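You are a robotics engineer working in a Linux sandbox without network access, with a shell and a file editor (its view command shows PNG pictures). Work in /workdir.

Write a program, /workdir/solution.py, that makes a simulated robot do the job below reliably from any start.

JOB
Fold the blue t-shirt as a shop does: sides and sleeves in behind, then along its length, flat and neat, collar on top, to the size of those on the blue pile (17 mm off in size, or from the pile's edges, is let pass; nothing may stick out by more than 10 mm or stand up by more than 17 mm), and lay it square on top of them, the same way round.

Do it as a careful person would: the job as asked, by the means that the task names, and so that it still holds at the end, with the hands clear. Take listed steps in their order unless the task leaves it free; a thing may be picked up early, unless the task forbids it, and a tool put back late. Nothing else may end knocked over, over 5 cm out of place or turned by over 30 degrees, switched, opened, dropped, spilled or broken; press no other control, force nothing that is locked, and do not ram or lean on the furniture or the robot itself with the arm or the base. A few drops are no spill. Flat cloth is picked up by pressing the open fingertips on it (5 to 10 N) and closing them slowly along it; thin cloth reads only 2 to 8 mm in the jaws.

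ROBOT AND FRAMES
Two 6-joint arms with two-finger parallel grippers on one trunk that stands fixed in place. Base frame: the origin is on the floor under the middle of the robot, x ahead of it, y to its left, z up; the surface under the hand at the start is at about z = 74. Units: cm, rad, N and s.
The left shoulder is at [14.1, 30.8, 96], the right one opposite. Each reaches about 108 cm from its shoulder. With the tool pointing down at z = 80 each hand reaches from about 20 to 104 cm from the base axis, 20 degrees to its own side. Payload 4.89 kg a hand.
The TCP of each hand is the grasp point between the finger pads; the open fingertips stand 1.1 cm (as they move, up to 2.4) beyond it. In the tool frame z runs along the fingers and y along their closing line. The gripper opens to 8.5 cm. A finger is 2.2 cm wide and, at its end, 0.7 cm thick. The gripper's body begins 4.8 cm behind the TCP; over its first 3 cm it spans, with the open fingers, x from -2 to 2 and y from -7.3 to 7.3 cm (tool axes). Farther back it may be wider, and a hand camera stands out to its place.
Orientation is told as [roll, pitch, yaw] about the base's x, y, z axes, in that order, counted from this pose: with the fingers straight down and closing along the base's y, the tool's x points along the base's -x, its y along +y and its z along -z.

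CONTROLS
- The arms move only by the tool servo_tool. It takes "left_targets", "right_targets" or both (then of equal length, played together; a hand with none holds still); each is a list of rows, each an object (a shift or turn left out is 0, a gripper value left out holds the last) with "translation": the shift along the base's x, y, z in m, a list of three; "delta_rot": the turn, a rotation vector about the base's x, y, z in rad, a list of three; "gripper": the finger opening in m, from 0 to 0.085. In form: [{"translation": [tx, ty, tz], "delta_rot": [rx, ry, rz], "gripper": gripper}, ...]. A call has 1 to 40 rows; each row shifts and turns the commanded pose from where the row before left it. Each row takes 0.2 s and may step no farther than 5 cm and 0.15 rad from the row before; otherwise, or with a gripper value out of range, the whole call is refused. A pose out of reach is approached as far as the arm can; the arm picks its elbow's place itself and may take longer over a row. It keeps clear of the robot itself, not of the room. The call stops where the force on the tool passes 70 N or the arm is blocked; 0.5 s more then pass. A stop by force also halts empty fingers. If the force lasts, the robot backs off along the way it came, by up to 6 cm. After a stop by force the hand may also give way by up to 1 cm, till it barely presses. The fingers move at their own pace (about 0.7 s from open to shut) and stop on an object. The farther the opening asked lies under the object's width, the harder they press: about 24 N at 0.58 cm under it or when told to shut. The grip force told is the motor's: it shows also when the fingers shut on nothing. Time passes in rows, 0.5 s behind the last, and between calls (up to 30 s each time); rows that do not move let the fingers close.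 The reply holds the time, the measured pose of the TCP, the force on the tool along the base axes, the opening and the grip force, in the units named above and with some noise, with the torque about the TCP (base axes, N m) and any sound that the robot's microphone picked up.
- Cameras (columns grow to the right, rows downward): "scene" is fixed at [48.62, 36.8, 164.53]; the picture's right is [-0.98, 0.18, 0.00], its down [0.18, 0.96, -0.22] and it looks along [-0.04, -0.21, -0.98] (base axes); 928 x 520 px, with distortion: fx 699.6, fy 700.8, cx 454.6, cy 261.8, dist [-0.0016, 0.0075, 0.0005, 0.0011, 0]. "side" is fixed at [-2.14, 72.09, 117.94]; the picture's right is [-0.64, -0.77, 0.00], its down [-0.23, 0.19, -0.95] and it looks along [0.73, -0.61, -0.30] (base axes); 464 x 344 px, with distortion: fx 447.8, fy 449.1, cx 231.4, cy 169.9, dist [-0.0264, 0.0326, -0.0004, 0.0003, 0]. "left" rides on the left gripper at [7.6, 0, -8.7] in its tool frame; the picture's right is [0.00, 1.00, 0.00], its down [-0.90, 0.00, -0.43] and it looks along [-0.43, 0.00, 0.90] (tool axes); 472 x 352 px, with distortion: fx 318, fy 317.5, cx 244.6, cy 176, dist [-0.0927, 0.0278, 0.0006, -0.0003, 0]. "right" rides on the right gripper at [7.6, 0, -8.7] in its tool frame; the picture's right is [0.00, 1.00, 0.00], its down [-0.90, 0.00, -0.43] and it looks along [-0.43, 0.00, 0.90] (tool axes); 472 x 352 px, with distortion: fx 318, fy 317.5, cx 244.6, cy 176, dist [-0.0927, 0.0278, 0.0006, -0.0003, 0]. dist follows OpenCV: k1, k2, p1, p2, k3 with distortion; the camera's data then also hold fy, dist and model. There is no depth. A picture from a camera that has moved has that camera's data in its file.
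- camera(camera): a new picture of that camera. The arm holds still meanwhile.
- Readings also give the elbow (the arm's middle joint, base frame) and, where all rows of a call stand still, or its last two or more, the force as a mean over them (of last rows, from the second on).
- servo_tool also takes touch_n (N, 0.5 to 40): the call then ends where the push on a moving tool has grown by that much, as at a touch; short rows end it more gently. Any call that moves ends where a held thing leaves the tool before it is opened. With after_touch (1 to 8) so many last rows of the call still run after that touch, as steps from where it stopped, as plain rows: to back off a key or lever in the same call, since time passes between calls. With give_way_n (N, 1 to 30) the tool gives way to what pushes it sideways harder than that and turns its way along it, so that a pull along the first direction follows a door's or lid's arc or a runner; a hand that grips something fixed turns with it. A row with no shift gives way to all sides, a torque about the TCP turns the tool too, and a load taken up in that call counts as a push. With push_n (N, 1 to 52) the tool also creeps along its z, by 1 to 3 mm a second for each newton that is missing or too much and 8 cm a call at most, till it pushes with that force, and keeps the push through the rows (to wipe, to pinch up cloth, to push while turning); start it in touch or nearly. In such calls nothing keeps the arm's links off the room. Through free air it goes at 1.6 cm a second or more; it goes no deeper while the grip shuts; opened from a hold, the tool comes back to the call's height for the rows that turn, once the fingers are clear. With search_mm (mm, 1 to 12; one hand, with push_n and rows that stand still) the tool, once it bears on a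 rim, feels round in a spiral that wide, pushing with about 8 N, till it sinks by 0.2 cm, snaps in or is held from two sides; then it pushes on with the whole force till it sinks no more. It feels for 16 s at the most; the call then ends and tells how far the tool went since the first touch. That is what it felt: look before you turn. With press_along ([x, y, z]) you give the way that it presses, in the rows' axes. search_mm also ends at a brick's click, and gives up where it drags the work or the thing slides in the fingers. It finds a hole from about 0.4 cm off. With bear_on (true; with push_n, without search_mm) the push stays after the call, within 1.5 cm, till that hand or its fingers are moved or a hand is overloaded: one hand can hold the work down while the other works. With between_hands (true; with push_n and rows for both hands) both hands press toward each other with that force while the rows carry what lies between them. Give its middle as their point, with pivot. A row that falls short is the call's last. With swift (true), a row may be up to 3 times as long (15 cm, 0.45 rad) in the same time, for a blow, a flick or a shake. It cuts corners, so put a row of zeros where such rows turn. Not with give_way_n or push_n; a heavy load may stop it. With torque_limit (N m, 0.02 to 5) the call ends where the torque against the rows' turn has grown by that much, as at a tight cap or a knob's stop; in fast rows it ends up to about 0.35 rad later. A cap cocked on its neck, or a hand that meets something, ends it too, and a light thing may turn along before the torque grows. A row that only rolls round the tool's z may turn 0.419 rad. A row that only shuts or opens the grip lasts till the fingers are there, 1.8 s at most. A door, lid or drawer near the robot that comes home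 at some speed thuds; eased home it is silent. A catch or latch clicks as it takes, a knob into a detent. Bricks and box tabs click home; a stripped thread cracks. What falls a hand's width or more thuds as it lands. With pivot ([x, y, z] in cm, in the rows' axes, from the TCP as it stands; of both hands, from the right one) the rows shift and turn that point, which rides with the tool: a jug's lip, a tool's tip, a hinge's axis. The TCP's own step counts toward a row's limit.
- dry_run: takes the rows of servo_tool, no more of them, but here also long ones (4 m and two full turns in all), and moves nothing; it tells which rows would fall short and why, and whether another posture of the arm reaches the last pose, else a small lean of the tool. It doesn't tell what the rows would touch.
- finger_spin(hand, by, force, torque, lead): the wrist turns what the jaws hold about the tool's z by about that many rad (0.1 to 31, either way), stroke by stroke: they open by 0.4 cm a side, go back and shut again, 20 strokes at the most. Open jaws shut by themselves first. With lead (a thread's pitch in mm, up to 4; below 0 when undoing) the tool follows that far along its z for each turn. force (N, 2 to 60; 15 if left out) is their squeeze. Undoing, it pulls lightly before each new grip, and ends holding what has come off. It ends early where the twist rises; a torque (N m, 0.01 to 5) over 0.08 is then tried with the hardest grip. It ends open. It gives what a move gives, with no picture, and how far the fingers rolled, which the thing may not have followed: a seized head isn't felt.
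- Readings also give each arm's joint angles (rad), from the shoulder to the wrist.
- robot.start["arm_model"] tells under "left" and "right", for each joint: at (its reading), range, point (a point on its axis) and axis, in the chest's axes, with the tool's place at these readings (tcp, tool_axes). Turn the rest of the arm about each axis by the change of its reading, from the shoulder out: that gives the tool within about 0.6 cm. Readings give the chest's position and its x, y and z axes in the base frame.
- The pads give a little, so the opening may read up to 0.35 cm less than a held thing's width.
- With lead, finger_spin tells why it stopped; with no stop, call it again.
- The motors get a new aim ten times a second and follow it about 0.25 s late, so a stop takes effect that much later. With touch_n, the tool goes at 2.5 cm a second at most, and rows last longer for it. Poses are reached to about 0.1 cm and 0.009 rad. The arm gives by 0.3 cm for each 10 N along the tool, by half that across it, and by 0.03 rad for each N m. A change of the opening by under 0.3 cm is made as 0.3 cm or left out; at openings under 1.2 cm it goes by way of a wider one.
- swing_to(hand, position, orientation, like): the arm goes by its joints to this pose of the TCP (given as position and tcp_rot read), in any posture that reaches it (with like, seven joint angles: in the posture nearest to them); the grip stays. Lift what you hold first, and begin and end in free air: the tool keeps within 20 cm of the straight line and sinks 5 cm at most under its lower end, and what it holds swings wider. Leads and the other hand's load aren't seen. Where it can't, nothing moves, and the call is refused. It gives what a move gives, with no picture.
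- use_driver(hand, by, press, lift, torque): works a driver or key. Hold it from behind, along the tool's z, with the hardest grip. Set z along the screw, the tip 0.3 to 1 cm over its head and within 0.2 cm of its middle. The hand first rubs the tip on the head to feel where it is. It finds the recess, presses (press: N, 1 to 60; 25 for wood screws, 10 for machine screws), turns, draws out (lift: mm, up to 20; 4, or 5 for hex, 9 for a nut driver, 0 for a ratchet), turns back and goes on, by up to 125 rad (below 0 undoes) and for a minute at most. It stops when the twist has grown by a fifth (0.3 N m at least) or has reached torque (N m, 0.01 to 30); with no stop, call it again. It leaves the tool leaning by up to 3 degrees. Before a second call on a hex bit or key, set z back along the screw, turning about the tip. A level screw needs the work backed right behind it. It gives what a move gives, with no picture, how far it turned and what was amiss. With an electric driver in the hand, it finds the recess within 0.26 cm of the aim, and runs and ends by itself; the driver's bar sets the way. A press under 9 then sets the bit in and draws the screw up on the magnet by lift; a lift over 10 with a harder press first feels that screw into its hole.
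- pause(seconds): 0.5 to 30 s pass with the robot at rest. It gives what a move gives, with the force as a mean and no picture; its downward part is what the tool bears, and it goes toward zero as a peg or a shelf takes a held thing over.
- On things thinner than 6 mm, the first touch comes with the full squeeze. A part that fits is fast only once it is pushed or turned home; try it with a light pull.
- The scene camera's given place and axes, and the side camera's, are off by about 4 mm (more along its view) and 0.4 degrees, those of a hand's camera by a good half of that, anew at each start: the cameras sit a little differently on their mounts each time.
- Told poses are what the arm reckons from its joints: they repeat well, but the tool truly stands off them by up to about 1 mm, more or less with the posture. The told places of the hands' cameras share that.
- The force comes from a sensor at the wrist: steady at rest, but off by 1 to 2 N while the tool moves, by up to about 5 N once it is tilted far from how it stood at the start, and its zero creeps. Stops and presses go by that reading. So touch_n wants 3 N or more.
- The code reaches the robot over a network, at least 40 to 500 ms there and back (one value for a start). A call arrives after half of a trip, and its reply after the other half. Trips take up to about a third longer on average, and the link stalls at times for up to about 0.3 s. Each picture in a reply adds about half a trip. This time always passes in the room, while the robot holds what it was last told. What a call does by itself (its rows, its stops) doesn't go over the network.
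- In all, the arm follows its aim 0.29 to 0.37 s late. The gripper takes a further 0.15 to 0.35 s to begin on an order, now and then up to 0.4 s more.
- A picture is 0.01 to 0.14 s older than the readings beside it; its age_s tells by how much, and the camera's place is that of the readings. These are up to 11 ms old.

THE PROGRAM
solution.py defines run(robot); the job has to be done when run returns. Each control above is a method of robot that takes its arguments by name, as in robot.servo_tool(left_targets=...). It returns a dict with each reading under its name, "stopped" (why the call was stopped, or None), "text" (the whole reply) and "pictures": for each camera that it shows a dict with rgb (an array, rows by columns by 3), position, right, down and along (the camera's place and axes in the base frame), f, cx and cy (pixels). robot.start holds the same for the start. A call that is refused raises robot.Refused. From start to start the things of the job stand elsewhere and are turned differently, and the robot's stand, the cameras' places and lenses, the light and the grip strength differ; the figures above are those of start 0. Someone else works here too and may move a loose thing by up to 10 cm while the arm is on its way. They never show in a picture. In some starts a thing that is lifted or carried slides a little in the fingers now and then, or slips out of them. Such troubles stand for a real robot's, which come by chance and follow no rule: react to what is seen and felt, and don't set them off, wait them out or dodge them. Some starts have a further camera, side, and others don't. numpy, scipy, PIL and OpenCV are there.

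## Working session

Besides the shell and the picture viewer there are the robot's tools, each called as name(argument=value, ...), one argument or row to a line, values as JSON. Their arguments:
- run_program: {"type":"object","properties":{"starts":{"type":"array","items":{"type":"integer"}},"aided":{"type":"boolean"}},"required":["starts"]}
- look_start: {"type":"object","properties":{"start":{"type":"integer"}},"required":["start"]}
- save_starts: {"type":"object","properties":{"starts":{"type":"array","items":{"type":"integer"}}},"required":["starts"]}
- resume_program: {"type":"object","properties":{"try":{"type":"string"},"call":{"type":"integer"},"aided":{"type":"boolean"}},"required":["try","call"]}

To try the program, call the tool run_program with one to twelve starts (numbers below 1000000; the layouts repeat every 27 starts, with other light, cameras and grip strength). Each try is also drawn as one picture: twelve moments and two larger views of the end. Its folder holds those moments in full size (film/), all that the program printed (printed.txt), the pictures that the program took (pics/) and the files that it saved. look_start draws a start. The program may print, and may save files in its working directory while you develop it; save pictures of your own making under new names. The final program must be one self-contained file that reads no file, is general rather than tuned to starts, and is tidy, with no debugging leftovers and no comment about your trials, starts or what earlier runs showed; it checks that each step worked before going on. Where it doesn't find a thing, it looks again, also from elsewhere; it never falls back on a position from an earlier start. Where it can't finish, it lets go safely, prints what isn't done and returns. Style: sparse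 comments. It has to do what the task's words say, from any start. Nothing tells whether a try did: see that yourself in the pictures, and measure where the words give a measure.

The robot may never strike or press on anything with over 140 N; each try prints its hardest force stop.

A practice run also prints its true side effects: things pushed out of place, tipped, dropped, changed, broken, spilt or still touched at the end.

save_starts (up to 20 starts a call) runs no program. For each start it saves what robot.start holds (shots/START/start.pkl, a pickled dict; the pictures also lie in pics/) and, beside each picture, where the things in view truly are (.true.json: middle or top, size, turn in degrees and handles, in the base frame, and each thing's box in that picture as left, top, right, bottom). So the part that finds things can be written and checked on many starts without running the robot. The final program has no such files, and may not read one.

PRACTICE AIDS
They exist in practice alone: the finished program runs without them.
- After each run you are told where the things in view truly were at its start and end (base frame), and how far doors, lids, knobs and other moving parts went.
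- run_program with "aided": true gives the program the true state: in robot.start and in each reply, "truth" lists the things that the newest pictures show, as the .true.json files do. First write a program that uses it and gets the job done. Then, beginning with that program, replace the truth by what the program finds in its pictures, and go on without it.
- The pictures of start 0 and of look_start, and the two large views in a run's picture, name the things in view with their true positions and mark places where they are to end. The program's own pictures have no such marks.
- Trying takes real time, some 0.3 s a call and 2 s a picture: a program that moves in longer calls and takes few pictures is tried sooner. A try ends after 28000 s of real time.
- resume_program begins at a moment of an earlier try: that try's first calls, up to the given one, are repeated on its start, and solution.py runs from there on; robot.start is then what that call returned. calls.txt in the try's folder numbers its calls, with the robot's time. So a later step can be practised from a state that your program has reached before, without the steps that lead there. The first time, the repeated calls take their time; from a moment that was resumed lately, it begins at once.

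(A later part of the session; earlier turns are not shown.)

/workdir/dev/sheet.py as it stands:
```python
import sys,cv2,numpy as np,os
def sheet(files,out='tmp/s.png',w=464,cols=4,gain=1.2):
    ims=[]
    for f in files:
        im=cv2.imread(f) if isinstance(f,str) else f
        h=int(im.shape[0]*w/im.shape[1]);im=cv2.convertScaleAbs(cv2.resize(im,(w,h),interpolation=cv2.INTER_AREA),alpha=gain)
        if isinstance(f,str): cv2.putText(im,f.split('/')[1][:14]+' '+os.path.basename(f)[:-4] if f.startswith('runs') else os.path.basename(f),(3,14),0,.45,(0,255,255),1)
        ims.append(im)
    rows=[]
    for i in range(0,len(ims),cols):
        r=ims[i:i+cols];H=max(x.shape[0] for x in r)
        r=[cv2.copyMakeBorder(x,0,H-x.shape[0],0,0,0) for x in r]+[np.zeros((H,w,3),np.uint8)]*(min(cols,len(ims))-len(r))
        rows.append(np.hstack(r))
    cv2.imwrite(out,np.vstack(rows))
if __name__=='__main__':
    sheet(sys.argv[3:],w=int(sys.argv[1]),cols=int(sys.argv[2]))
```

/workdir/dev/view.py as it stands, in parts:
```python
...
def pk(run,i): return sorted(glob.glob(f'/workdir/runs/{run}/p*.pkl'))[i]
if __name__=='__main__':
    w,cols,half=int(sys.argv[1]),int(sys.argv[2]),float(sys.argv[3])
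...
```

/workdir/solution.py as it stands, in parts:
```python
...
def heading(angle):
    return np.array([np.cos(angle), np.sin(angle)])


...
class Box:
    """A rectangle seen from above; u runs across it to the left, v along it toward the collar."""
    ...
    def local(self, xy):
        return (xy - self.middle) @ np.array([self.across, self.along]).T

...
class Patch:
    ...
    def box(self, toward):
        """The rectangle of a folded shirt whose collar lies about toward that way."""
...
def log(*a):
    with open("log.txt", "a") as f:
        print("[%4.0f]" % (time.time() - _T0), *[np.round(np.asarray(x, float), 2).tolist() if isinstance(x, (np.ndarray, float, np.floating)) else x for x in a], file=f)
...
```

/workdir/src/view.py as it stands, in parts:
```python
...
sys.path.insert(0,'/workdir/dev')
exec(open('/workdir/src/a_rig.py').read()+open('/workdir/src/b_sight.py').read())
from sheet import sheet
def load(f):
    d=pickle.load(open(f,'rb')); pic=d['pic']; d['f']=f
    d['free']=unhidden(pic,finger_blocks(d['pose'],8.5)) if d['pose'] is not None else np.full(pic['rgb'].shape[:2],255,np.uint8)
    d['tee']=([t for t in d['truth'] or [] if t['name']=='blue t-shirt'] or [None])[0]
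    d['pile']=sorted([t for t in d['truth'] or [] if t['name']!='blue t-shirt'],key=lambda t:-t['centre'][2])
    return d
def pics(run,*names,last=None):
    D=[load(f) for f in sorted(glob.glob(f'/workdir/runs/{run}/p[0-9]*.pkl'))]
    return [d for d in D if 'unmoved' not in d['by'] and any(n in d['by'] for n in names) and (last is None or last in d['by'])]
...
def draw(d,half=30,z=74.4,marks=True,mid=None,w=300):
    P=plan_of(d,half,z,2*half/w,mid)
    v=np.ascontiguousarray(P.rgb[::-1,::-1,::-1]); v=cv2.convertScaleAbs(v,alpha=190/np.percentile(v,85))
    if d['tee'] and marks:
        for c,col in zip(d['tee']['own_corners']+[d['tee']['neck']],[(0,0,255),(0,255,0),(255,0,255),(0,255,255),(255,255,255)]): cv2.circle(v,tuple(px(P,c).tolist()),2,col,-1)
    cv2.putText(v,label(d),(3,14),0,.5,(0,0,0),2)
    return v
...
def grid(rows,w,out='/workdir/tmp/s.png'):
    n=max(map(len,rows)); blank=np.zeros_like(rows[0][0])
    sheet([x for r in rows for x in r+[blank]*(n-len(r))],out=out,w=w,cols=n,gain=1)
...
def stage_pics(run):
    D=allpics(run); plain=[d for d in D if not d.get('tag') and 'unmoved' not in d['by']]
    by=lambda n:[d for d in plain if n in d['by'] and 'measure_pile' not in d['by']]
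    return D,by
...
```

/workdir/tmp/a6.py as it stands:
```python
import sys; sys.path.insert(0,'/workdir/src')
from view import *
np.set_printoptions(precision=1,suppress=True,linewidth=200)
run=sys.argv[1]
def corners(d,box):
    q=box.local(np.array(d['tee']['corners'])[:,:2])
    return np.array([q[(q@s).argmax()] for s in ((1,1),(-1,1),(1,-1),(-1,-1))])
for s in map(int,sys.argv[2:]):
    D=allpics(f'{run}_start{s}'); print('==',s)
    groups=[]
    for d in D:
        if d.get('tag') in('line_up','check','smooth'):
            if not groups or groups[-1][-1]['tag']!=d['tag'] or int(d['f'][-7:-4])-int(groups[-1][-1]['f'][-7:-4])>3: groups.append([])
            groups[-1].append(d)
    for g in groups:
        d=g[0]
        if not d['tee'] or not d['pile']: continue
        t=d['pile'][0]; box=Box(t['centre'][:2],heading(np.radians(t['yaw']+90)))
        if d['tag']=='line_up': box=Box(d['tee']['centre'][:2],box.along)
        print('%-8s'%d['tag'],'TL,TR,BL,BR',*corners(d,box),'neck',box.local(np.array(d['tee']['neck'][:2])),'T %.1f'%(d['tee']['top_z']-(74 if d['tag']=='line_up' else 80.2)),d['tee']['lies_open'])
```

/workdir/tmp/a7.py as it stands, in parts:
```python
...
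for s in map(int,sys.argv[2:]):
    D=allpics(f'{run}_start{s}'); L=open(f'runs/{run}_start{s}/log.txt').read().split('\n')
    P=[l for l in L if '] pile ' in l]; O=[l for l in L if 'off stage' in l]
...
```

View /workdir/tmp/s1.png

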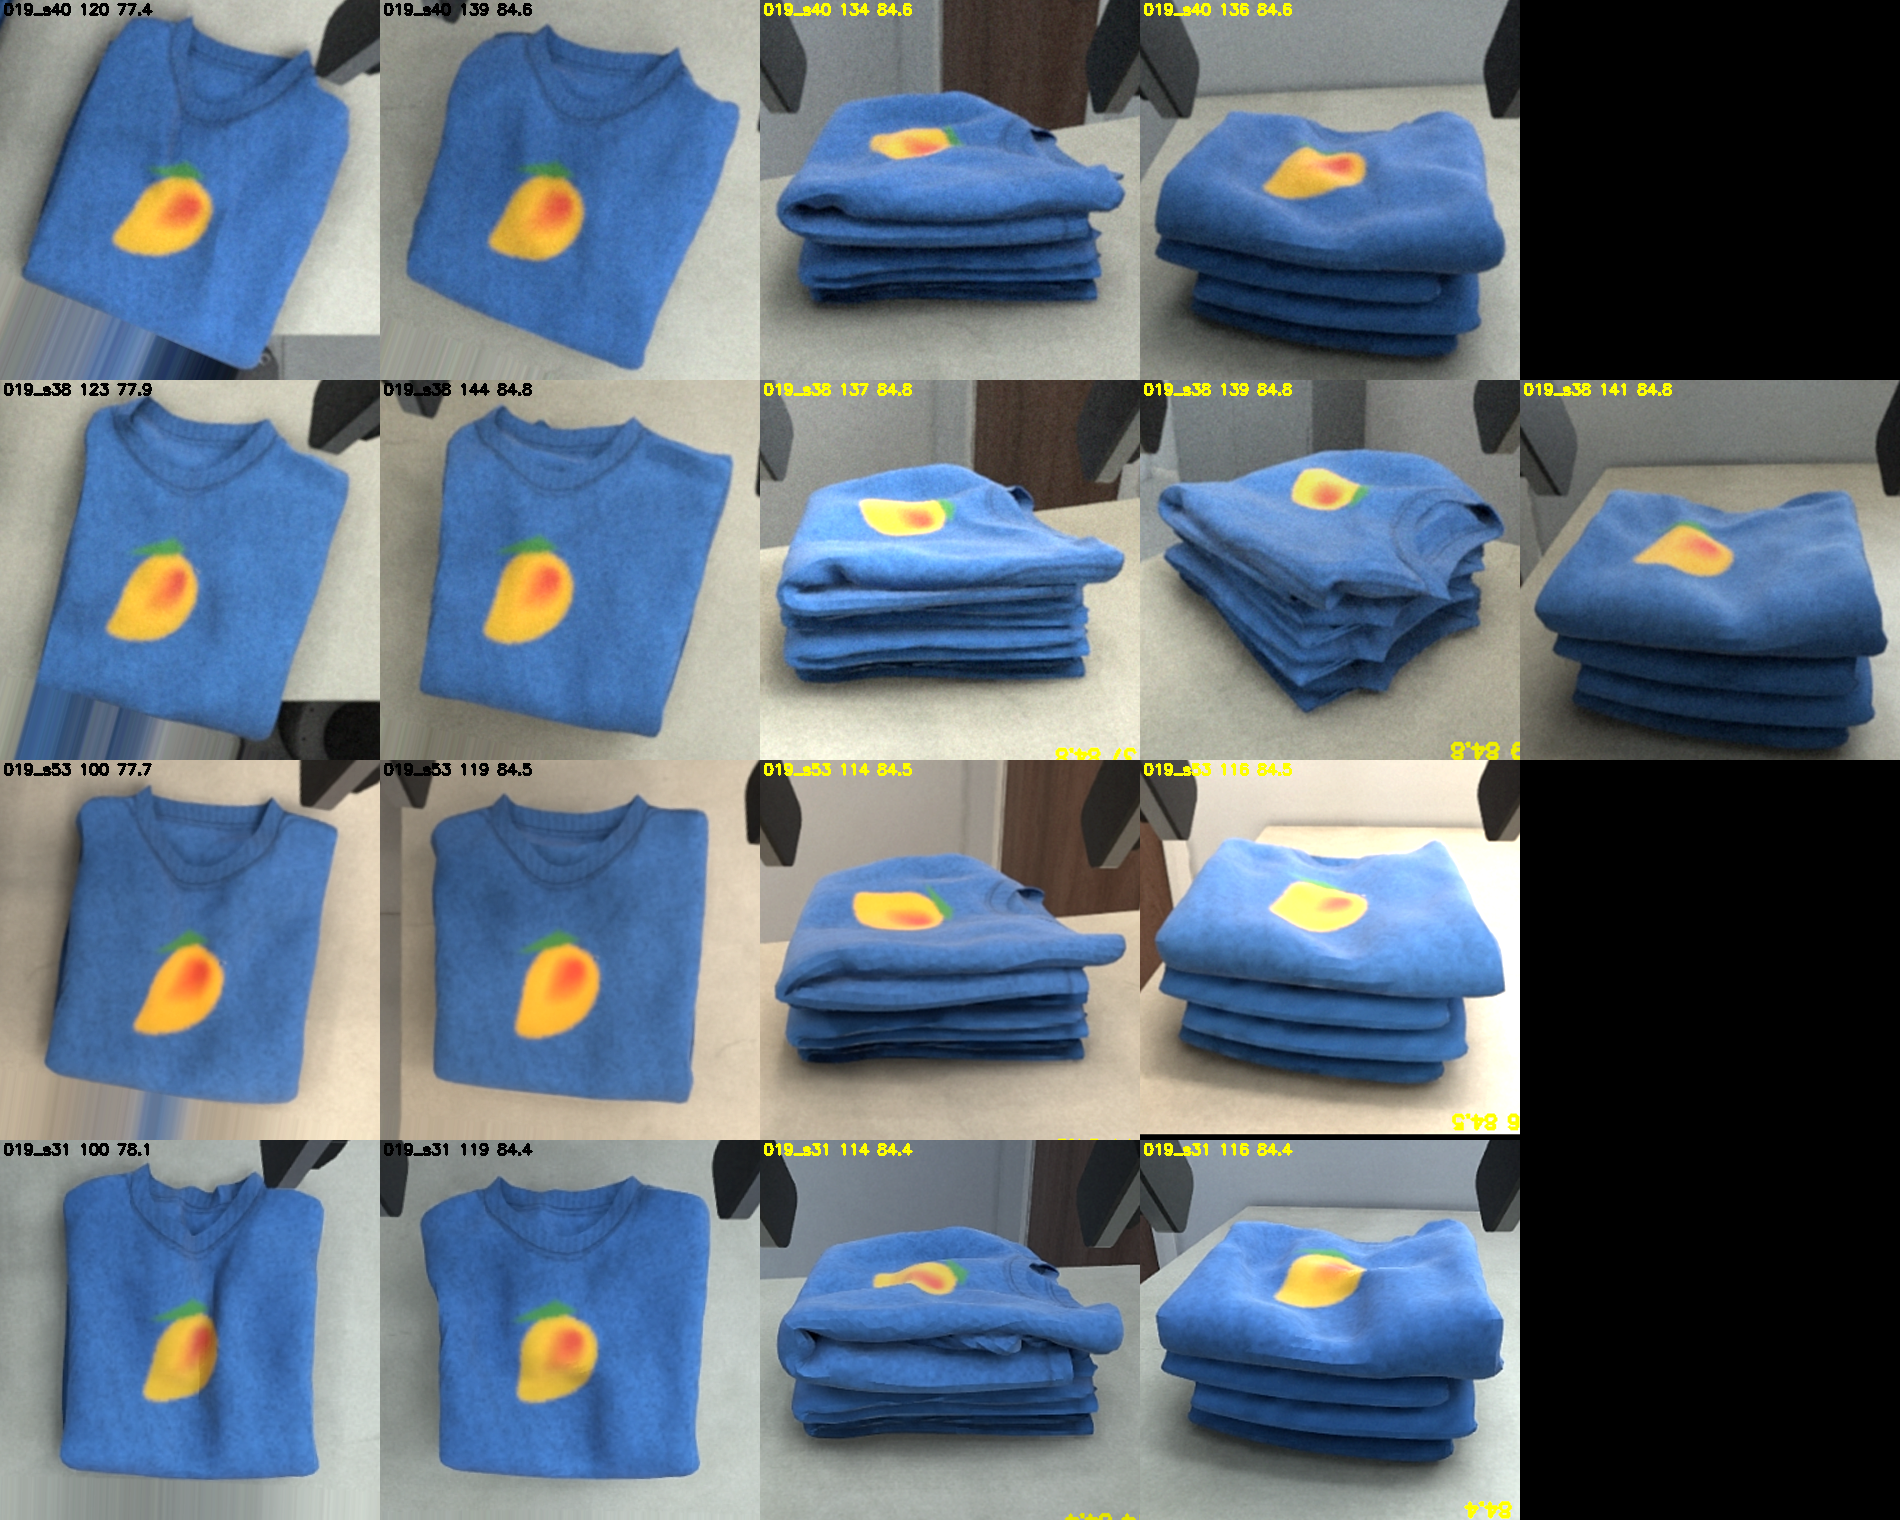

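```bash
cd /workdir; cat > tmp/a8.py <<'EOF'
import sys,re,glob,pickle; sys.path.insert(0,'/workdir/src')
from view import *
np.set_printoptions(precision=1,suppress=True,linewidth=220,floatmode='fixed')
def light(f):
    d=pickle.load(open(f,'rb')); T=d['truth'] or []
    return dict(tag=d.get('tag'),by=d['by'],tee=([t for t in T if t['name']=='blue t-shirt'] or [None])[0],pile=[t for t in T if t['name']!='blue t-shirt' and t['centre'][2]>78.5],f=f)
def corners(d,box):
    q=box.local(np.array(d['tee']['corners'])[:,:2])
    return np.array([q[(q@s).argmax()] for s in ((1,1),(-1,1),(1,-1),(-1,-1))])
def angles(c):
    TL,TR,BL,BR=c
    return np.degrees([np.arctan2(*(TL-BL)),np.arctan2(*(TR-BR)),np.arctan2(BR[1]-BL[1],BL[0]-BR[0]),np.arctan2(TR[1]-TL[1],TL[0]-TR[0])])
if __name__=='__main__':
  for run in sys.argv[1:]:
    rows=[]
    for folder in sorted(glob.glob(f'runs/{run}_start*')):
        D=[light(f) for f in sorted(glob.glob(folder+'/p[0-9]*.pkl'))]
        L=open(folder+'/log.txt').read()
        var=(re.findall(r'layout \d+ (.*)',L) or [''])[0].replace('DRAG.','').replace("'",'')
        pre=[d for d in D if d['tag']=='line_up' and d['tee']]; post=[d for d in D if d['tag']=='check' and d['tee']]
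        piles=[d['pile'][0] for d in D if d['pile']]
        if not pre or not post: continue
        t0,t=piles[0],piles[-1]; box=Box(t['centre'][:2],heading(np.radians(t['yaw']+90)))
        a=corners(pre[-1],Box(pre[-1]['tee']['centre'][:2],box.along)); b=corners(post[0],box)
        pinch=re.findall(r"n=7 +\('l', \[[^\]]*\], ([\d.]+), \[[^\]]*\]\)\n",L)
        rows.append((var,folder[5:].replace('start',''),'pile',box.local(np.array(t0['centre'][:2]))*-1,t['yaw']-t0['yaw'],'pre %.1f'%angles(a).mean(),'post',angles(b),'%.1f'%angles(b).mean(),'mid',b.mean(0),'uext %.1f'%np.ptp(b[:,0]),'T %.1f'%(post[0]['tee']['top_z']-80.2),pinch[-1:]))
    for r in sorted(rows,key=lambda r:r[0]): print(*r[1:],r[0])
EOF
python3 tmp/a8.py 016 017 018 019; grep -n "^DRAG" dev/c_job_01[678].py runs/019_start31/solution.py
```

```text
016_79 pile [0.0 0.1] 0.0 pre 1.3 post [10.6  8.1  5.5 10.7] 8.7 mid [-0.7  0.6] uext 20.9 T 3.9 ['0.44'] (L1, 1.0, 3.5, 2.0, 0, 0.35, (1,), 8)
016_54 pile [-0.1 -1.7] 2.0 pre 0.0 post [ 6.3 -0.8  5.8  6.0] 4.3 mid [0.7 0.7] uext 17.7 T 3.9 ['0.53'] (L1, 1.6, 4.2, 2.4, 0, 0.35, (0, 1), 5.5)
016_77 pile [-0.0 -0.0] 0.0 pre 4.3 post [ 0.0 40.8 -9.9 15.8] 11.7 mid [-3.8  4.8] uext 31.0 T 5.0 ['0.4'] (L1h, 1.0, 4.2, 2.8, 0, 0.35, (1,), 9)
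016_57 pile [-0.1 -1.1] 0.0 pre 3.4 post [ -3.4 -13.5  -7.1  -8.9] -8.2 mid [-1.5  0.3] uext 20.6 T 4.2 ['0.68'] (L2, 1.0, 3.5, 2.4, 2.6, 0.35, (0, 1), 5.5)
016_60 pile [-0.0 -0.1] 0.0 pre -0.3 post [-5.3 -2.4 -5.5 -6.7] -5.0 mid [-1.0  0.8] uext 17.4 T 4.3 ['0.47'] (L2, 1.0, 3.5, 2.4, 2.6, 0.35, (0, 1), 5.5)
016_63 pile [-0.0 -2.1] -2.0 pre 5.2 post [-1.6 -8.2  1.2 -7.2] -3.9 mid [-1.0  2.5] uext 19.3 T 4.9 ['0.36'] (L2, 1.0, 3.5, 2.4, 2.6, 0.35, (0, 1), 5.5)
016_65 pile [ 0.0 -1.0] 0.0 pre 2.0 post [-1.8  4.2  0.3  2.9] 1.4 mid [-0.3  3.8] uext 17.4 T 6.2 ['0.37'] (L2, 1.0, 3.5, 2.4, 2.6, 0.35, (0, 1), 5.5)
017_89 pile [ 0.1 -0.0] 0.0 pre -4.3 post [-7.0 -9.4 -6.7 -7.3] -7.6 mid [-0.8 -1.1] uext 20.4 T 4.5 ['0.85'] {FIRST: -1, LENGTH_ALLOWANCE: 1.0}
017_85 pile [ 0.9 -0.0] 0.0 pre 2.9 post [ 4.3 -1.9  1.6  3.6] 1.9 mid [-1.1 -1.2] uext 18.4 T 4.5 ['0.68'] {FIRST: -1, LENGTH_ALLOWANCE: 2.3, offset: 0}
017_92 pile [ 0.3 -0.1] 0.0 pre 3.4 post [11.1  4.7  4.0 12.9] 8.2 mid [ 0.1 -0.2] uext 20.7 T 4.5 ['0.85'] {FIRST: -1, SIDE_ALLOWANCE: 0.0, offset: 0}
017_106 pile [1.8 0.1] -1.0 pre 3.4 post [ 8.1  4.8 -1.2  9.7] 5.3 mid [-1.9 -0.7] uext 19.6 T 4.3 ['0.73'] {FIRST: -1, height: 5}
017_96 pile [ 0.5 -0.1] -1.0 pre 6.8 post [ 5.7  3.0  4.0 17.1] 7.4 mid [ 0.0 -1.2] uext 18.6 T 4.4 ['0.71'] {FIRST: -1, tilt: 0.3}
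017_87 pile [ 0.9 -0.0] -2.0 pre 4.9 post [ 9.7 -0.6  1.2  9.1] 4.9 mid [-1.0 -1.2] uext 20.4 T 4.0 ['0.84'] {LENGTH_ALLOWANCE: 1.0, tilt: 0.3}
017_84 pile [ 0.8 -0.1] -1.0 pre 2.7 post [ 2.6  1.8 -1.1 14.7] 4.5 mid [-1.4 -0.7] uext 18.0 T 4.3 ['0.68'] {LENGTH_ALLOWANCE: 2.3}
017_104 pile [ 1.8 -0.0] 0.0 pre 4.3 post [ 6.3  2.5  0.7 12.0] 5.4 mid [-2.8 -0.4] uext 19.8 T 4.6 ['0.86'] {SIDE_ALLOWANCE: 0.0, LENGTH_ALLOWANCE: 2.3, height: 5}
017_90 pile [ 0.8 -0.1] -2.0 pre 3.9 post [11.5  0.9  1.3 11.7] 6.4 mid [-1.2 -1.2] uext 22.0 T 3.8 ['0.78'] {SIDE_ALLOWANCE: 0.0}
017_94 pile [ 0.3 -0.0] 0.0 pre 1.8 post [ 5.3  3.6 -0.2 13.3] 5.5 mid [-0.4 -0.8] uext 19.6 T 3.8 ['0.64'] {offset: 0}
017_81 pile [ 1.0 -0.0] -1.0 pre 3.9 post [ 7.2  3.8  4.3 10.1] 6.4 mid [-2.0 -0.7] uext 20.3 T 4.2 ['0.71'] {}
018_46 pile [0.2 0.0] 0.0 pre 1.6 post [12.7  9.5  2.6 17.3] 10.5 mid [-0.0  0.2] uext 21.1 T 3.9 ['0.76'] {lean: 0.3}
018_47 pile [ 0.6 -0.1] -1.0 pre 3.5 post [ 8.2  1.0 -0.3  9.1] 4.5 mid [-0.9 -0.8] uext 20.8 T 4.2 ['0.7'] {lean: 0.3}
018_43 pile [ 0.2 -0.0] -1.0 pre 1.7 post [-3.8 -6.6 -4.5  1.4] -3.4 mid [-0.9 -2.0] uext 19.6 T 4.5 ['0.72'] {offset: -3.0, slant: -0.2}
018_48 pile [ 0.4 -0.1] -1.0 pre 2.9 post [-11.0  -8.5  -3.3  -8.8] -7.9 mid [-2.1 -1.0] uext 19.3 T 4.7 ['0.82'] {offset: -3.0, slant: -0.2}
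018_51 pile [ 0.4 -0.1] -2.0 pre 4.3 post [-3.2 -0.1 -1.5  6.4] 0.4 mid [-1.9 -1.5] uext 17.8 T 4.5 ['0.72'] {offset: -3.0, slant: -0.2}
018_39 pile [1.2 0.1] 0.0 pre 1.9 post [11.8  4.0 -5.0 11.8] 5.6 mid [-2.3  0.0] uext 20.8 T 4.4 ['0.65'] {offset: 1.5}
018_44 pile [0.5 0.0] -1.0 pre 3.7 post [12.2  6.5  3.7 12.4] 8.7 mid [-1.0  0.3] uext 20.1 T 4.2 ['0.59'] {offset: 1.5}
018_55 pile [ 0.6 -0.0] 1.0 pre 2.6 post [15.9  7.2  1.4 12.2] 9.2 mid [-1.5  0.6] uext 21.4 T 4.5 ['0.71'] {offset: 1.5}
018_34 pile [0.8 0.2] 0.0 pre 2.8 post [ 5.5  0.6 -2.0  9.5] 3.4 mid [-1.1 -0.8] uext 19.5 T 4.3 ['0.64'] {offset: 2.0, slant: 0.17}
018_37 pile [0.6 0.1] 0.0 pre 3.2 post [9.4 1.0 0.9 5.0] 4.1 mid [-1.1 -1.0] uext 21.3 T 4.5 ['0.97'] {offset: 2.0, slant: 0.17}
018_41 pile [0.5 0.0] 0.0 pre 1.5 post [10.9  1.7  2.3 10.9] 6.4 mid [-0.9 -0.1] uext 21.2 T 4.1 ['0.68'] {offset: 2.0, slant: 0.17}
019_33 pile [ 0.4 -0.0] -1.0 pre 1.5 post [12.2  7.5  4.7 12.0] 9.1 mid [-0.4 -0.7] uext 21.9 T 4.6 ['0.83'] {offset: -0.4, turn: 0.04}
019_35 pile [0.8 0.1] -2.0 pre 2.1 post [12.8  6.2  5.8 16.3] 10.3 mid [-0.3 -0.6] uext 22.2 T 3.9 ['0.72'] {offset: -0.4, turn: 0.04}
019_50 pile [ 0.6 -0.0] -1.0 pre 0.1 post [11.8  7.1  8.8 12.0] 9.9 mid [-0.5 -0.1] uext 21.4 T 4.2 ['0.68'] {offset: -0.4, turn: 0.04}
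019_31 pile [0.9 0.1] 0.0 pre -0.3 post [ 7.1 -1.5 -1.2  4.5] 2.2 mid [-0.9 -1.0] uext 20.9 T 4.2 ['0.75'] {offset: 0.8, slant: 0.08, lean: 0.2}
019_36 pile [1.5 0.1] -1.0 pre 2.3 post [ 2.0  0.6 -1.3  4.4] 1.4 mid [-2.2 -1.0] uext 18.9 T 4.1 ['0.71'] {offset: 0.8, slant: 0.08, lean: 0.2}
019_49 pile [0.8 0.1] -1.0 pre -1.2 post [7.9 5.5 2.4 9.6] 6.3 mid [-0.5 -0.2] uext 20.5 T 4.0 ['0.75'] {offset: 0.8, slant: 0.08, lean: 0.2}
019_53 pile [0.4 0.1] 0.0 pre -0.3 post [ 6.1  4.0 -0.4  8.2] 4.5 mid [-0.7 -0.4] uext 20.6 T 4.3 ['0.93'] {offset: 0.8, slant: 0.08, lean: 0.2}
019_110 pile [0.7 0.1] 0.0 pre -0.9 post [ 1.7  0.8 -0.7  4.4] 1.6 mid [-0.7 -0.5] uext 17.9 T 4.3 ['0.76'] {}
019_38 pile [ 0.3 -0.1] 0.0 pre -0.0 post [8.4 0.9 3.6 7.6] 5.1 mid [ 0.1 -0.7] uext 20.4 T 4.6 ['0.89'] {}
019_40 pile [ 1.4 -0.1] -3.0 pre 2.4 post [7.2 3.7 3.0 8.6] 5.6 mid [-1.4 -0.9] uext 20.7 T 4.4 ['0.92'] {}
019_52 pile [0.8 0.0] -2.0 pre 2.5 post [10.3  4.4  2.0  7.9] 6.2 mid [-1.1 -0.5] uext 21.2 T 4.1 ['0.96'] {}
dev/c_job_017.py:11:DRAG = dict(bite=3.5, opening=5.5, tilt=0.5, offset=-0.5, height=6.2, lag=1.1)
dev/c_job_018.py:12:DRAG = dict(bite=3.5, opening=5.5, tilt=0.5, offset=0.0, height=6.2, lag=1.1, slant=0.0, lean=0.0)
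runs/019_start31/solution.py:500:DRAG = dict(bite=3.5, opening=5.5, tilt=0.5, offset=0.0, height=6.2, lag=1.3, slant=0.0, lean=0.3, turn=0.06)
```

```bash
cd /workdir; sed -n '/again: the hands/,$p' runs/019_start42/log.txt | grep -v "pic \|changed" | cut -c1-200 | head -70; python3 - <<'EOF'
import sys; sys.path.insert(0,'/workdir/src')
from view import *
D,by=stage_pics('019_start42')
S=by('spread')
rows=[[draw(d,33,w=240) for d in S[k:k+7]] for k in (0,7,14)]
grid(rows,240)
EOF
```

```text
[1865] again: the hands can't reach the fold
[1867] #111 t=263.9 n=4  ('l', [42.05, 41.92, 112.03], 8.53, [0.9, 0.7, 0.3]) ('r', [73.54, -18.37, 113.93], 8.53, [0.8, 0.6, 0.0])
[1870] #113 t=265.2 n=1  ('l', [42.04, 42.09, 111.9], 8.53, [0.7, 0.5, 0.2]) ('r', [72.09, -19.12, 117.9], 8.53, [0.5, 0.1, 0.1])
[1871] spread 0 742.8 [0.77, 0.62] 0.77 None 28.35
[1872] slide right -0.07 [73.47, -16.71] [65.5, -17.68] 0.0
[1874] #115 t=268.2 n=8  ('l', [41.88, 41.94, 112.0], 8.53, [0.7, 0.7, 0.6]) ('r', [73.49, -16.65, 84.07], 8.53, [0.0, 0.4, -0.2])
[1915] #117 t=275.5 n=5 {'push_n': 4.0, 'press_along': [0, 0, -1]} ('r', [65.51, -17.72, 75.46], 8.53, [1.2, 1.2, 3.8])
[1925] #118 t=276.7 n=2  ('r', [65.38, -17.7, 84.24], 8.53, [-0.2, 0.1, -1.4])
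[1929] #119 t=280.4 n=10  ('l', [41.89, 42.02, 112.0], 8.53, [0.3, 0.7, 0.5]) ('r', [62.15, -20.84, 128.02], 8.53, [-0.3, 0.5, -0.2])
[1930] spread 1 751.48 [0.65] 0.65 None 20.9
[1935] #121 t=285.1 n=17  ('l', [86.04, -9.73, 82.52], 4.03, [0.5, 1.2, -0.5]) ('r', [46.26, -27.31, 82.3], 3.97, [-0.1, -0.6, -0.6])
[1943] #123 t=287.0 n=4  ('r', [46.24, -27.22, 76.59], 3.97, [0.0, -0.4, 3.7]) ('l', [86.07, -9.73, 76.84], 4.07, [-0.5, 1.8, 4.1])
[1972] #124 t=290.4 n=7  ('r', [46.35, -27.17, 76.75], 0.27, [1.6, 0.8, 4.7]) ('l', [85.98, -9.76, 76.94], 0.0, [-1.7, 0.6, 4.6])
[1990] #125 t=292.3 n=6  ('r', [46.27, -27.22, 82.49], 3.99, [0.2, 0.0, -0.5]) ('l', [86.06, -9.72, 82.58], 3.99, [0.4, 1.2, -1.4])
[1995] #126 t=297.4 n=17  ('l', [41.95, 42.11, 112.11], 8.53, [0.6, 0.5, 0.1]) ('r', [62.46, -20.91, 128.1], 8.53, [0.5, 1.0, -0.1])
[1997] spread 2 721.64 [0.63] 0.63 None 21.25
[2003] #128 t=302.4 n=18  ('l', [86.59, -9.9, 82.47], 3.99, [0.7, 1.2, -0.7]) ('r', [46.4, -26.58, 82.28], 3.99, [-0.1, -0.9, 0.1])
[2011] #130 t=304.2 n=4  ('r', [46.48, -26.51, 76.56], 4.03, [-0.6, 0.7, 5.1]) ('l', [86.65, -9.92, 76.75], 4.03, [0.4, 1.8, 3.9])
[2051] #131 t=308.5 n=7  ('r', [46.49, -26.44, 76.73], 0.32, [1.5, 0.5, 4.6]) ('l', [86.6, -9.96, 76.89], 0.0, [-0.9, 0.6, 2.5])
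[2065] #132 t=310.5 n=6  ('r', [46.42, -26.5, 82.46], 3.99, [0.3, 0.1, -0.7]) ('l', [86.62, -9.85, 82.61], 3.99, [1.1, 1.4, -1.7])
[2070] #133 t=315.7 n=18  ('l', [42.02, 41.96, 112.01], 8.53, [0.7, 0.5, 0.2]) ('r', [62.83, -20.95, 128.1], 8.53, [0.3, 0.8, -0.4])
[2072] spread 3 709.96 [0.79, 0.63] 0.79 None 21.09
[2077] #135 t=320.7 n=18  ('l', [87.16, -9.68, 82.45], 3.99, [0.2, 1.5, -0.9]) ('r', [46.32, -26.62, 82.24], 4.03, [0.4, 0.0, -0.4])
[2083] #137 t=322.4 n=3  ('r', [46.46, -26.45, 76.54], 4.03, [-0.2, 0.1, 5.1]) ('l', [87.07, -9.64, 76.77], 3.99, [0.6, 1.6, 2.0])
[2123] #138 t=327.0 n=7  ('r', [46.55, -26.45, 76.74], 0.36, [2.3, 1.5, 4.7]) ('l', [86.91, -9.69, 76.88], 0.0, [-0.8, 1.0, 3.1])
[2138] #139 t=329.9 n=6  ('r', [46.57, -26.44, 82.54], 4.03, [-0.3, 0.1, -0.7]) ('l', [87.09, -9.64, 82.7], 3.99, [0.7, 1.3, -0.7])
[2143] #140 t=334.6 n=18  ('l', [41.85, 41.96, 112.04], 8.53, [0.9, 0.8, 0.2]) ('r', [63.21, -20.61, 128.0], 8.53, [0.7, 0.4, -0.2])
[2144] spread 4 708.96 [0.61] 0.61 None 20.99
[2150] #142 t=339.4 n=18  ('l', [87.02, -9.52, 82.61], 4.07, [0.6, 1.4, -1.0]) ('r', [46.32, -26.27, 82.25], 4.03, [0.3, -0.2, -0.4])
[2156] #144 t=341.3 n=4  ('r', [46.44, -26.2, 76.55], 4.07, [0.5, -0.3, 4.4]) ('l', [87.08, -9.46, 76.83], 4.07, [0.6, 2.2, 2.8])
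[2183] #145 t=344.8 n=7  ('r', [46.54, -26.18, 76.72], 0.32, [2.7, 1.5, 6.4]) ('l', [86.95, -9.47, 76.92], 0.0, [-2.6, 1.1, 4.6])
[2197] #146 t=346.9 n=6  ('r', [46.38, -26.22, 82.5], 4.03, [0.3, -0.2, -0.8]) ('l', [86.97, -9.41, 82.65], 3.99, [0.5, 1.6, -1.4])
[2202] #147 t=351.4 n=18  ('l', [41.98, 41.97, 111.89], 8.53, [1.0, 0.5, 0.5]) ('r', [63.31, -20.65, 128.01], 8.53, [0.0, 0.1, -0.1])
[2204] spread 5 702.84 [0.61] 0.61 None 20.99
[2209] #149 t=356.0 n=17  ('l', [87.01, -9.04, 82.6], 3.99, [1.0, 1.3, -1.0]) ('r', [46.15, -25.87, 82.31], 3.99, [0.8, 0.1, -0.6])
[2216] #151 t=357.9 n=4  ('r', [46.29, -25.89, 76.55], 4.03, [-0.8, 0.5, 4.2]) ('l', [87.05, -9.12, 76.83], 4.03, [0.0, 1.5, 3.7])
[2246] #152 t=362.1 n=7  ('r', [46.36, -25.91, 76.73], 0.32, [2.5, 1.2, 3.8]) ('l', [86.96, -9.05, 76.92], 0.0, [-1.0, 1.0, 2.2])
[2258] #153 t=364.1 n=6  ('r', [46.24, -25.92, 82.49], 3.99, [0.1, 0.0, -1.4]) ('l', [87.01, -9.01, 82.71], 3.99, [0.8, 1.5, -1.8])
[2264] #154 t=368.4 n=17  ('l', [41.97, 41.92, 112.03], 8.53, [0.6, 0.4, -0.1]) ('r', [63.7, -20.47, 128.02], 8.53, [0.4, 0.2, 0.1])
[2266] spread 6 700.96 [] 0 None 21.0
[2271] #156 t=373.5 n=18  ('l', [87.14, -9.24, 82.54], 3.99, [0.6, 1.3, -1.1]) ('r', [46.22, -26.29, 82.34], 4.03, [0.7, -0.4, -0.2])
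[2277] #158 t=375.4 n=4  ('r', [46.27, -26.13, 76.53], 4.07, [-0.1, 0.5, 4.7]) ('l', [87.09, -9.38, 76.8], 4.03, [0.6, 2.3, 2.2])
[2414] #159 t=388.9 n=7  ('r', [46.33, -26.15, 76.73], 0.32, [2.7, 1.2, 4.7]) ('l', [86.93, -9.32, 76.89], 0.0, [-1.1, -0.1, 2.2])
[2429] #160 t=390.9 n=6  ('r', [46.22, -26.18, 82.47], 3.99, [-0.1, 0.6, -1.2]) ('l', [87.02, -9.31, 82.65], 3.99, [0.9, 1.1, -2.3])
[2434] #161 t=395.4 n=18  ('l', [42.0, 42.04, 112.01], 8.53, [0.6, 0.5, 0.5]) ('r', [63.5, -20.55, 128.02], 8.53, [-0.1, 0.7, -0.6])
[2436] spread 7 697.2 [0.57] 0.57 None 21.09
[2441] #163 t=400.2 n=18  ('l', [87.17, -9.0, 82.58], 4.03, [0.5, 1.3, -0.6]) ('r', [46.23, -26.2, 82.34], 4.03, [-0.1, 0.3, 0.1])
[2448] #165 t=402.1 n=4  ('r', [46.3, -26.21, 76.52], 4.03, [-0.4, 0.5, 5.1]) ('l', [87.16, -8.97, 76.8], 4.03, [0.7, 0.8, 2.5])
[2480] #166 t=406.1 n=7  ('r', [46.38, -26.2, 76.71], 0.32, [2.0, 1.3, 7.2]) ('l', [87.05, -8.9, 76.84], 0.0, [-0.6, 1.0, 3.5])
[2492] #167 t=408.1 n=6  ('r', [46.26, -26.24, 82.45], 4.03, [-0.1, -0.2, -1.2]) ('l', [87.09, -8.91, 82.62], 3.99, [0.8, 1.0, -1.7])
[2497] #168 t=412.4 n=17  ('l', [41.89, 42.0, 112.07], 8.53, [0.7, 0.6, 0.5]) ('r', [63.64, -20.48, 128.16], 8.53, [-0.1, 0.2, 0.5])
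[2499] spread 8 697.16 [] 0 None 20.83
[2504] #170 t=417.4 n=18  ('l', [86.88, -9.72, 82.51], 4.03, [0.3, 1.2, -0.6]) ('r', [46.23, -27.38, 82.18], 4.03, [0.5, 0.1, -0.4])
[2510] #172 t=419.3 n=4  ('r', [46.11, -27.35, 76.55], 4.03, [-0.7, -0.4, 5.4]) ('l', [86.88, -9.72, 76.76], 4.03, [0.3, 0.3, 3.7])
[2569] #173 t=427.2 n=7  ('r', [46.19, -27.31, 76.75], 0.32, [1.9, 1.4, 5.5]) ('l', [86.83, -9.68, 76.91], 0.0, [-0.6, -0.3, 3.5])
[2582] #174 t=429.3 n=6  ('r', [46.11, -27.36, 82.54], 3.99, [0.2, 0.0, -0.4]) ('l', [86.8, -9.66, 82.73], 3.99, [0.5, 1.1, -1.1])
[2587] #175 t=433.9 n=18  ('l', [42.01, 42.01, 111.99], 8.48, [0.8, 0.2, 0.5]) ('r', [63.23, -20.76, 128.0], 8.53, [0.5, 0.7, -0.1])
[2589] spread 9 693.76 [] 0 None 20.88
[2594] #177 t=438.7 n=18  ('l', [86.8, -9.48, 82.59], 3.99, [0.6, 1.0, -0.2]) ('r', [46.28, -26.87, 82.25], 4.03, [0.3, 0.1, -0.2])
[2600] #179 t=440.6 n=4  ('r', [46.27, -26.75, 76.53], 4.07, [0.9, -0.3, 5.4]) ('l', [86.9, -9.5, 76.82], 3.99, [0.1, 1.2, 5.0])
[2628] #180 t=444.9 n=7  ('r', [46.27, -26.77, 76.76], 0.32, [2.5, 1.0, 4.1]) ('l', [86.86, -9.55, 76.89], 0.17, [-1.6, 0.0, 5.2])
[2655] #181 t=448.3 n=13  ('l', [49.93, 4.36, 116.73], 0.0, [0.8, 0.0, 0.4]) ('r', [49.9, -39.81, 116.68], 0.32, [0.1, 0.7, -0.7])
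[2674] #182 t=450.9 n=9  ('l', [75.89, 4.36, 84.35], 0.0, [0.2, 0.6, 1.0]) ('r', [75.83, -39.72, 84.3], 0.32, [-0.3, 0.1, -0.9])
[2687] #183 t=452.9 n=6  ('l', [75.99, 4.39, 90.22], 3.99, [0.8, 0.6, 0.0]) ('r', [75.92, -39.77, 90.23], 3.99, [0.4, 0.0, -0.5])
[2687] trouble the shirt slipped from the fingers or the arm was stopped
[2690] #184 t=456.1 n=12  ('l', [41.97, 41.92, 111.96], 8.53, [0.6, 0.3, 1.0]) ('r', [62.09, -20.96, 127.91], 8.53, [1.0, 0.2, 0.0])
[2692] spread 10 567.32 [] 0 None 35.5
[2695] #186 t=460.1 n=14  ('l', [73.96, 3.63, 82.37], 3.97, [0.5, 0.4, 1.0]) ('r', [77.59, -41.57, 82.5], 4.03, [0.5, 0.0, -0.5])
[2703] #188 t=461.9 n=4  ('r', [77.53, -41.61, 76.55], 4.03, [-0.2, 0.0, 4.1]) ('l', [73.91, 3.65, 76.81], 4.03, [-0.3, -0.2, 9.3])
[2727] #189 t=464.9 n=7  ('r', [77.55, -41.55, 76.7], 0.23, [0.2, 2.0, 6.0]) ('l', [73.9, 3.59, 77.02], 0.32, [0.4, -1.4, 8.0])
```

View /workdir/tmp/s.png

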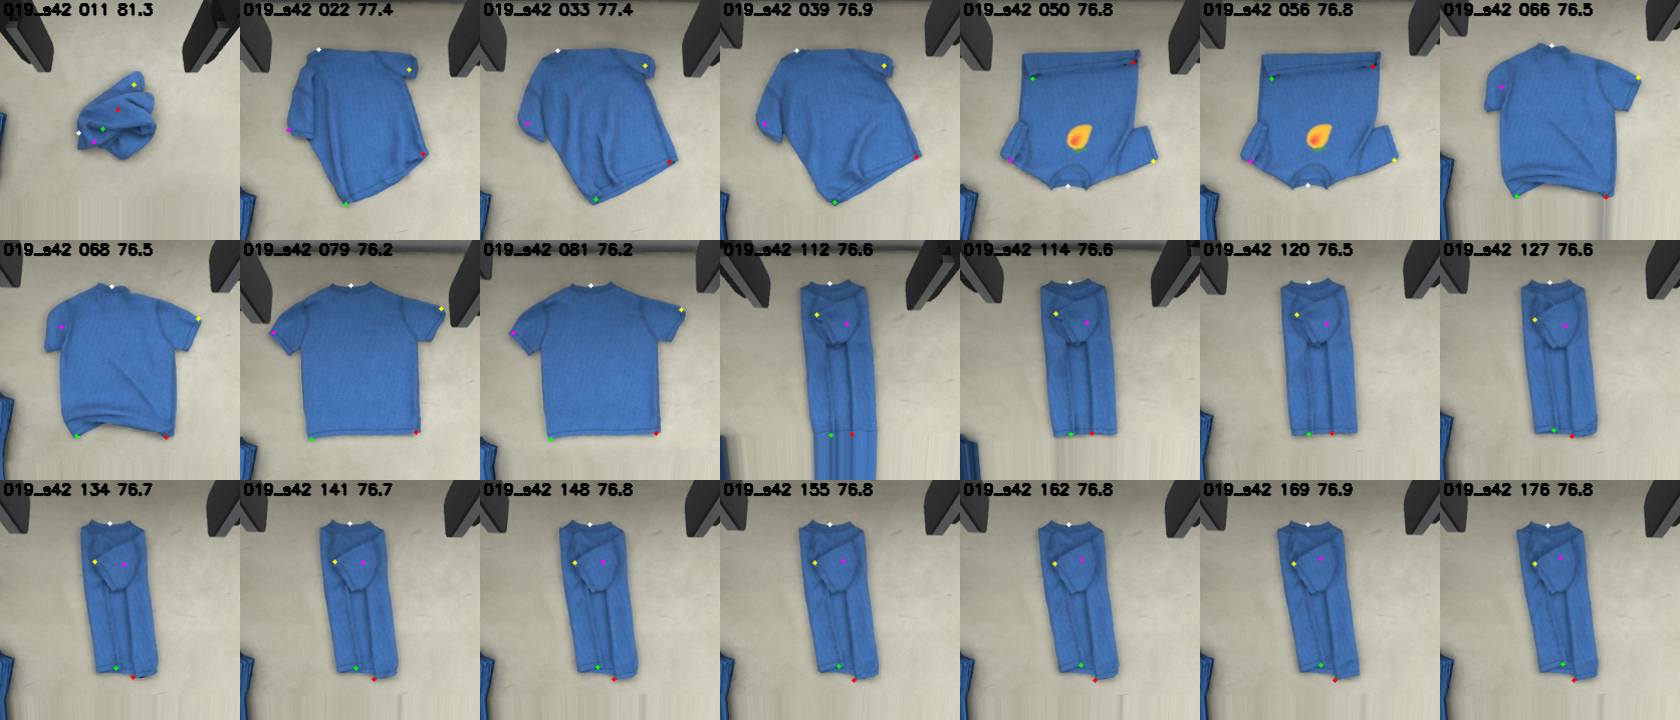

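```bash
cd /workdir; cp src/c_job.py dev/c_job_019.py; cp src/v1.py dev/v1_019.py; cat tmp/ed.py src/mk.sh; cat src/mock.py
```

```text
class Ed:
    def __init__(s,p): s.p='/workdir/src/'+p; s.s=open(s.p).read()
    def rep(s,a,b,all=False):
        assert a in s.s,a
        s.s=s.s.replace(a,b) if all else s.s.replace(a,b,1)
    def between(s,a,b,new):
        i=s.s.index(a); j=s.s.index(b,i); s.s=s.s[:i]+new+s.s[j:]
    def __enter__(s): return s
    def __exit__(s,t,*a):
        if t is None: open(s.p,'w').write(s.s)
#!/bin/bash
# mk.sh [extra.py ...] : dev build;  mk.sh final : clean build
cd /workdir/src
if [ "$1" = final ]; then cat a_rig.py b_sight.py c_job.py | grep -v '#D$' > ../solution.py; else cat a_rig.py b_sight.py c_job.py dev.py "$@" > ../solution.py; fi
python3 -m py_compile ../solution.py && echo built
import pickle,json,glob,sys,os,time,numpy as np,cv2
from scipy.spatial.transform import Rotation as Rot
sys.path.insert(0,'/workdir')
import solution as S
EDGE={0:29,1:39,2:54,3:24,4:39,5:34,6:34,7:29,8:29,9:19,10:29,11:34,12:24,13:49,14:19,15:24,16:19,17:34,18:39,19:34,20:34,21:34,22:29,23:39,24:34,25:24,26:44}
HALF=[(16,0),(16,24.8),(16.5,25.2),(20,24.7),(23.2,33),(15,37.8),(8.3,40),(5.5,41.4),(3.9,42.7),(0,42)]
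FLAT=np.array(HALF+[(-u,v) for u,v in HALF[::-1]])
_d=pickle.load(open('/workdir/runs/006_start4/p002.pkl','rb'))
_P=S.Plan(_d['pic'],S.unhidden(_d['pic'],S.finger_blocks(_d['pose'],8.5)),(63.6,10.2),74.8)
HEAP=min(_P.patches(),key=lambda p:S.norm(p.middle-(63.6,10.2))).outline[::4]-(63.6,10.2)
class Mock:
    mock=1
    class Refused(Exception): pass
    def __init__(s,n):
        s.n=n; s.start=pickle.load(open(f'/workdir/shots/{n}/start.pkl','rb'))
        T={}
        for f in glob.glob(f'/workdir/shots/{n}/pics/*.true.json'):
            for t in json.load(open(f))['things']: T[(t['name'],tuple(t['centre']))]=t
        truth=list(T.values()); s.r=dict(s.start); s.rig=S.Rig(s); s.t=0; s.warn=[]
        s.pose={h:s.rig.pose(h) for h in S.HANDS}; s.open={h:8.5 for h in S.HANDS}
        t=[t for t in truth if t['name']=='blue t-shirt'][0]
        s.box=S.Box(t['centre'][:2],(1,0)); s.poly=HEAP[:,::-1]; s.motif=None; s.z=74.8
        pile=[t for t in truth if t['name']!='blue t-shirt'] or [dict(centre=[57,76,79],yaw=-80)]
        t=max(pile,key=lambda t:t['centre'][2]); s.pile=S.Box(t['centre'][:2],S.heading(np.radians(t['yaw']+90)),18.3,22.1,80.2)
        s.rig.pile=S.Box(s.pile.middle,s.pile.along,18.9,22.9,80.2); s.rig.wall=EDGE[n%27]+70
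        s.pics=dict(s.start['pictures']); s.calls=0; s.minclear=99; s.stage=''
    def reply(s):
        r=dict(s.r); r['stopped']=None; r['text']=''; r['time']=s.t; r['pictures']={}
        for h in S.HANDS:
            r[h+'_position']=np.round(s.pose[h][0],2).tolist(); r[h+'_tcp_rot']=Rot.from_matrix(s.pose[h][1]@S.DOWN).as_euler('xyz').tolist(); r[h+'_opening']=max(s.open[h],0.6)
        return r
    def servo_tool(s,left_targets=None,right_targets=None,**o):
        s.calls+=1
        rows={h:t for h,t in zip(S.HANDS,(left_targets,right_targets)) if t}
        n=len(next(iter(rows.values()))); assert 1<=n<=40 and all(len(x)==n for x in rows.values())
        if 'touch_n' in o and len(rows)==2: n=min(n,6)
        bad=False
        for i in range(n):
            for h,t in rows.items():
                d=np.array(t[i].get('translation',[0,0,0]))*100; w=np.array(t[i].get('delta_rot',[0,0,0]),float)
                assert np.linalg.norm(d)<=5 and np.linalg.norm(w)<=.15,(d,w)
                if 'gripper' in t[i]: assert 0<=t[i]['gripper']<=0.085; s.open[h]=t[i]['gripper']*100
                s.pose[h]=(s.pose[h][0]+d,Rot.from_rotvec(w).as_matrix()@s.pose[h][1])
            B=[s.rig.balls(h,s.pose[h]) for h in S.HANDS]
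            c=-100 if any(b is None for b in B) else S.gap(*B)
            if c>-50: s.minclear=min(s.minclear,c)
            if c<0 and not bad:
                bad=True; s.warn.append((s.stage,s.calls,i,round(float(c),1),[(h[0],np.round(s.pose[h][0]).tolist(),np.round(s.pose[h][1][:,2],2).tolist(),'reach' if s.rig.arm[h].balls(*s.pose[h]) is None else '') for h,b in zip(S.HANDS,B) if c>-50 or b is None]))
            s.t+=.2
            if 'touch_n' in o and len(rows)==1 and all(s.pose[h][0][2]-S.tip_length(s.open[h])<75 for h in rows): 
                r=s.reply(); r['stopped']='touch'; return r
        s.t+=.8
        return s.reply()
    def camera(s,camera):
        s.calls+=1; s.t+=.4
        pic=dict(s.pics[camera])
        p,R=s.pose[camera]; A=R@S.CAMERA_AXES; pic.update(position=p+R@S.CAMERA_AT,right=A[:,0],down=A[:,1],along=A[:,2])
        im=np.full(pic['rgb'].shape,60,np.uint8)
        def fill(P,z,col):
            P=np.vstack([np.linspace(a,b,12 if len(P)<30 else 2) for a,b in zip(P,np.roll(P,-1,0))]); uv=S.project(pic,np.c_[P,np.full(len(P),z)])
            uv=uv[uv[:,0]>-9000]
            if len(uv): cv2.fillPoly(im,[(uv*16).astype(np.int32)],col,cv2.LINE_AA,4)
        e=EDGE[s.n%27]
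        for y in range(-150,130,20):
            for x in range(0,80,20): fill(np.array([[e+x,y],[e+x+20.3,y],[e+x+20.3,y+20.3],[e+x,y+20.3]],float),74,(150,148,135))
        disc=lambda c: np.array([c+3.2*S.heading(a) for a in np.arange(0,6.28,.5)])
        for z in (74.5,76.5,79.2): fill(s.pile.corners(-.2*(z<79)),z,(45,85,150))
        fill(disc(s.pile.place(0,-3.2)),79.5,(230,170,40))
        fill(s.box.place(s.poly[:,:1],s.poly[:,1:]),s.z,(45,85,150))
        if s.motif is not None: fill(disc(s.box.place(*s.motif)),s.z+1,(230,170,40))
        pic['rgb']=im; r=s.reply(); r['pictures']={camera:pic}; return r
def after(name,fn):
    old=getattr(S.Folder,name)
    def new(f,*a,**k):
        m=f.rig.robot; prev=m.stage; m.stage=name; r=old(f,*a,**k); m.stage=prev
        if fn: fn(f,m,*a,**k)
        return r
    setattr(S.Folder,name,new)
def lay(f,m,way,*a,**k):
    m.z=74.4
    if way>0: m.box=S.Box(f.spot+[7,-6],S.heading(.45)); m.poly=FLAT*[.92,1]
    else: m.box=S.Box(f.spot,(1,0.01)); m.poly=FLAT.copy()
    m.folds=0
def stroke(f,m,*a,**k):
    m.folds+=1
    if m.folds<3:
        m.poly=np.vstack([np.linspace(a,b,6) for a,b in zip(m.poly,np.roll(m.poly,-1,0))]); s=(3-2*m.folds)*S.FIRST; m.poly[:,0]=s*np.minimum(s*m.poly[:,0],9.1)
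    else:
        m.box=S.Box(m.box.place(0,8.5),-m.box.along); m.poly=S.Box((0,0),(1,0),18.5,22.6).corners()[:,::-1]; m.motif=(0,-3); m.z=75.4
def slide(f,m,box,path,turn=0,**k):
    m.box=S.Box(m.box.middle+path[-1]-box.middle,S.heading(S.bearing(m.box.along)+turn)); m.slides=getattr(m,'slides',0)+1
def release(f,m,ways,*a,**k):
    if next(iter(ways.values()))[-2][0][2]>82 and len(ways)==1: m.box=m.pile; m.z=81.6; m.motif=(0,-3.2)
after('hang_and_lay',lay); after('stroke',stroke); after('slide',slide); after('release',release)
for n in ('grasp','look'): after(n,None)
if __name__=='__main__':
    for n in map(int,sys.argv[1:]):
        os.makedirs(f'/workdir/tmp/mock/{n}',exist_ok=True); os.chdir(f'/workdir/tmp/mock/{n}'); open('log.txt','w')
        m=Mock(n); t0=time.time()
        try: S.run(m)
        except Exception as e:
            import traceback; traceback.print_exc(limit=-3)
        print(n,'t=%.0f'%m.t,'calls',m.calls,'cpu %.0f'%(time.time()-t0),'clear %.1f'%m.minclear,'slides',getattr(m,'slides',0),*m.warn,flush=True)
```

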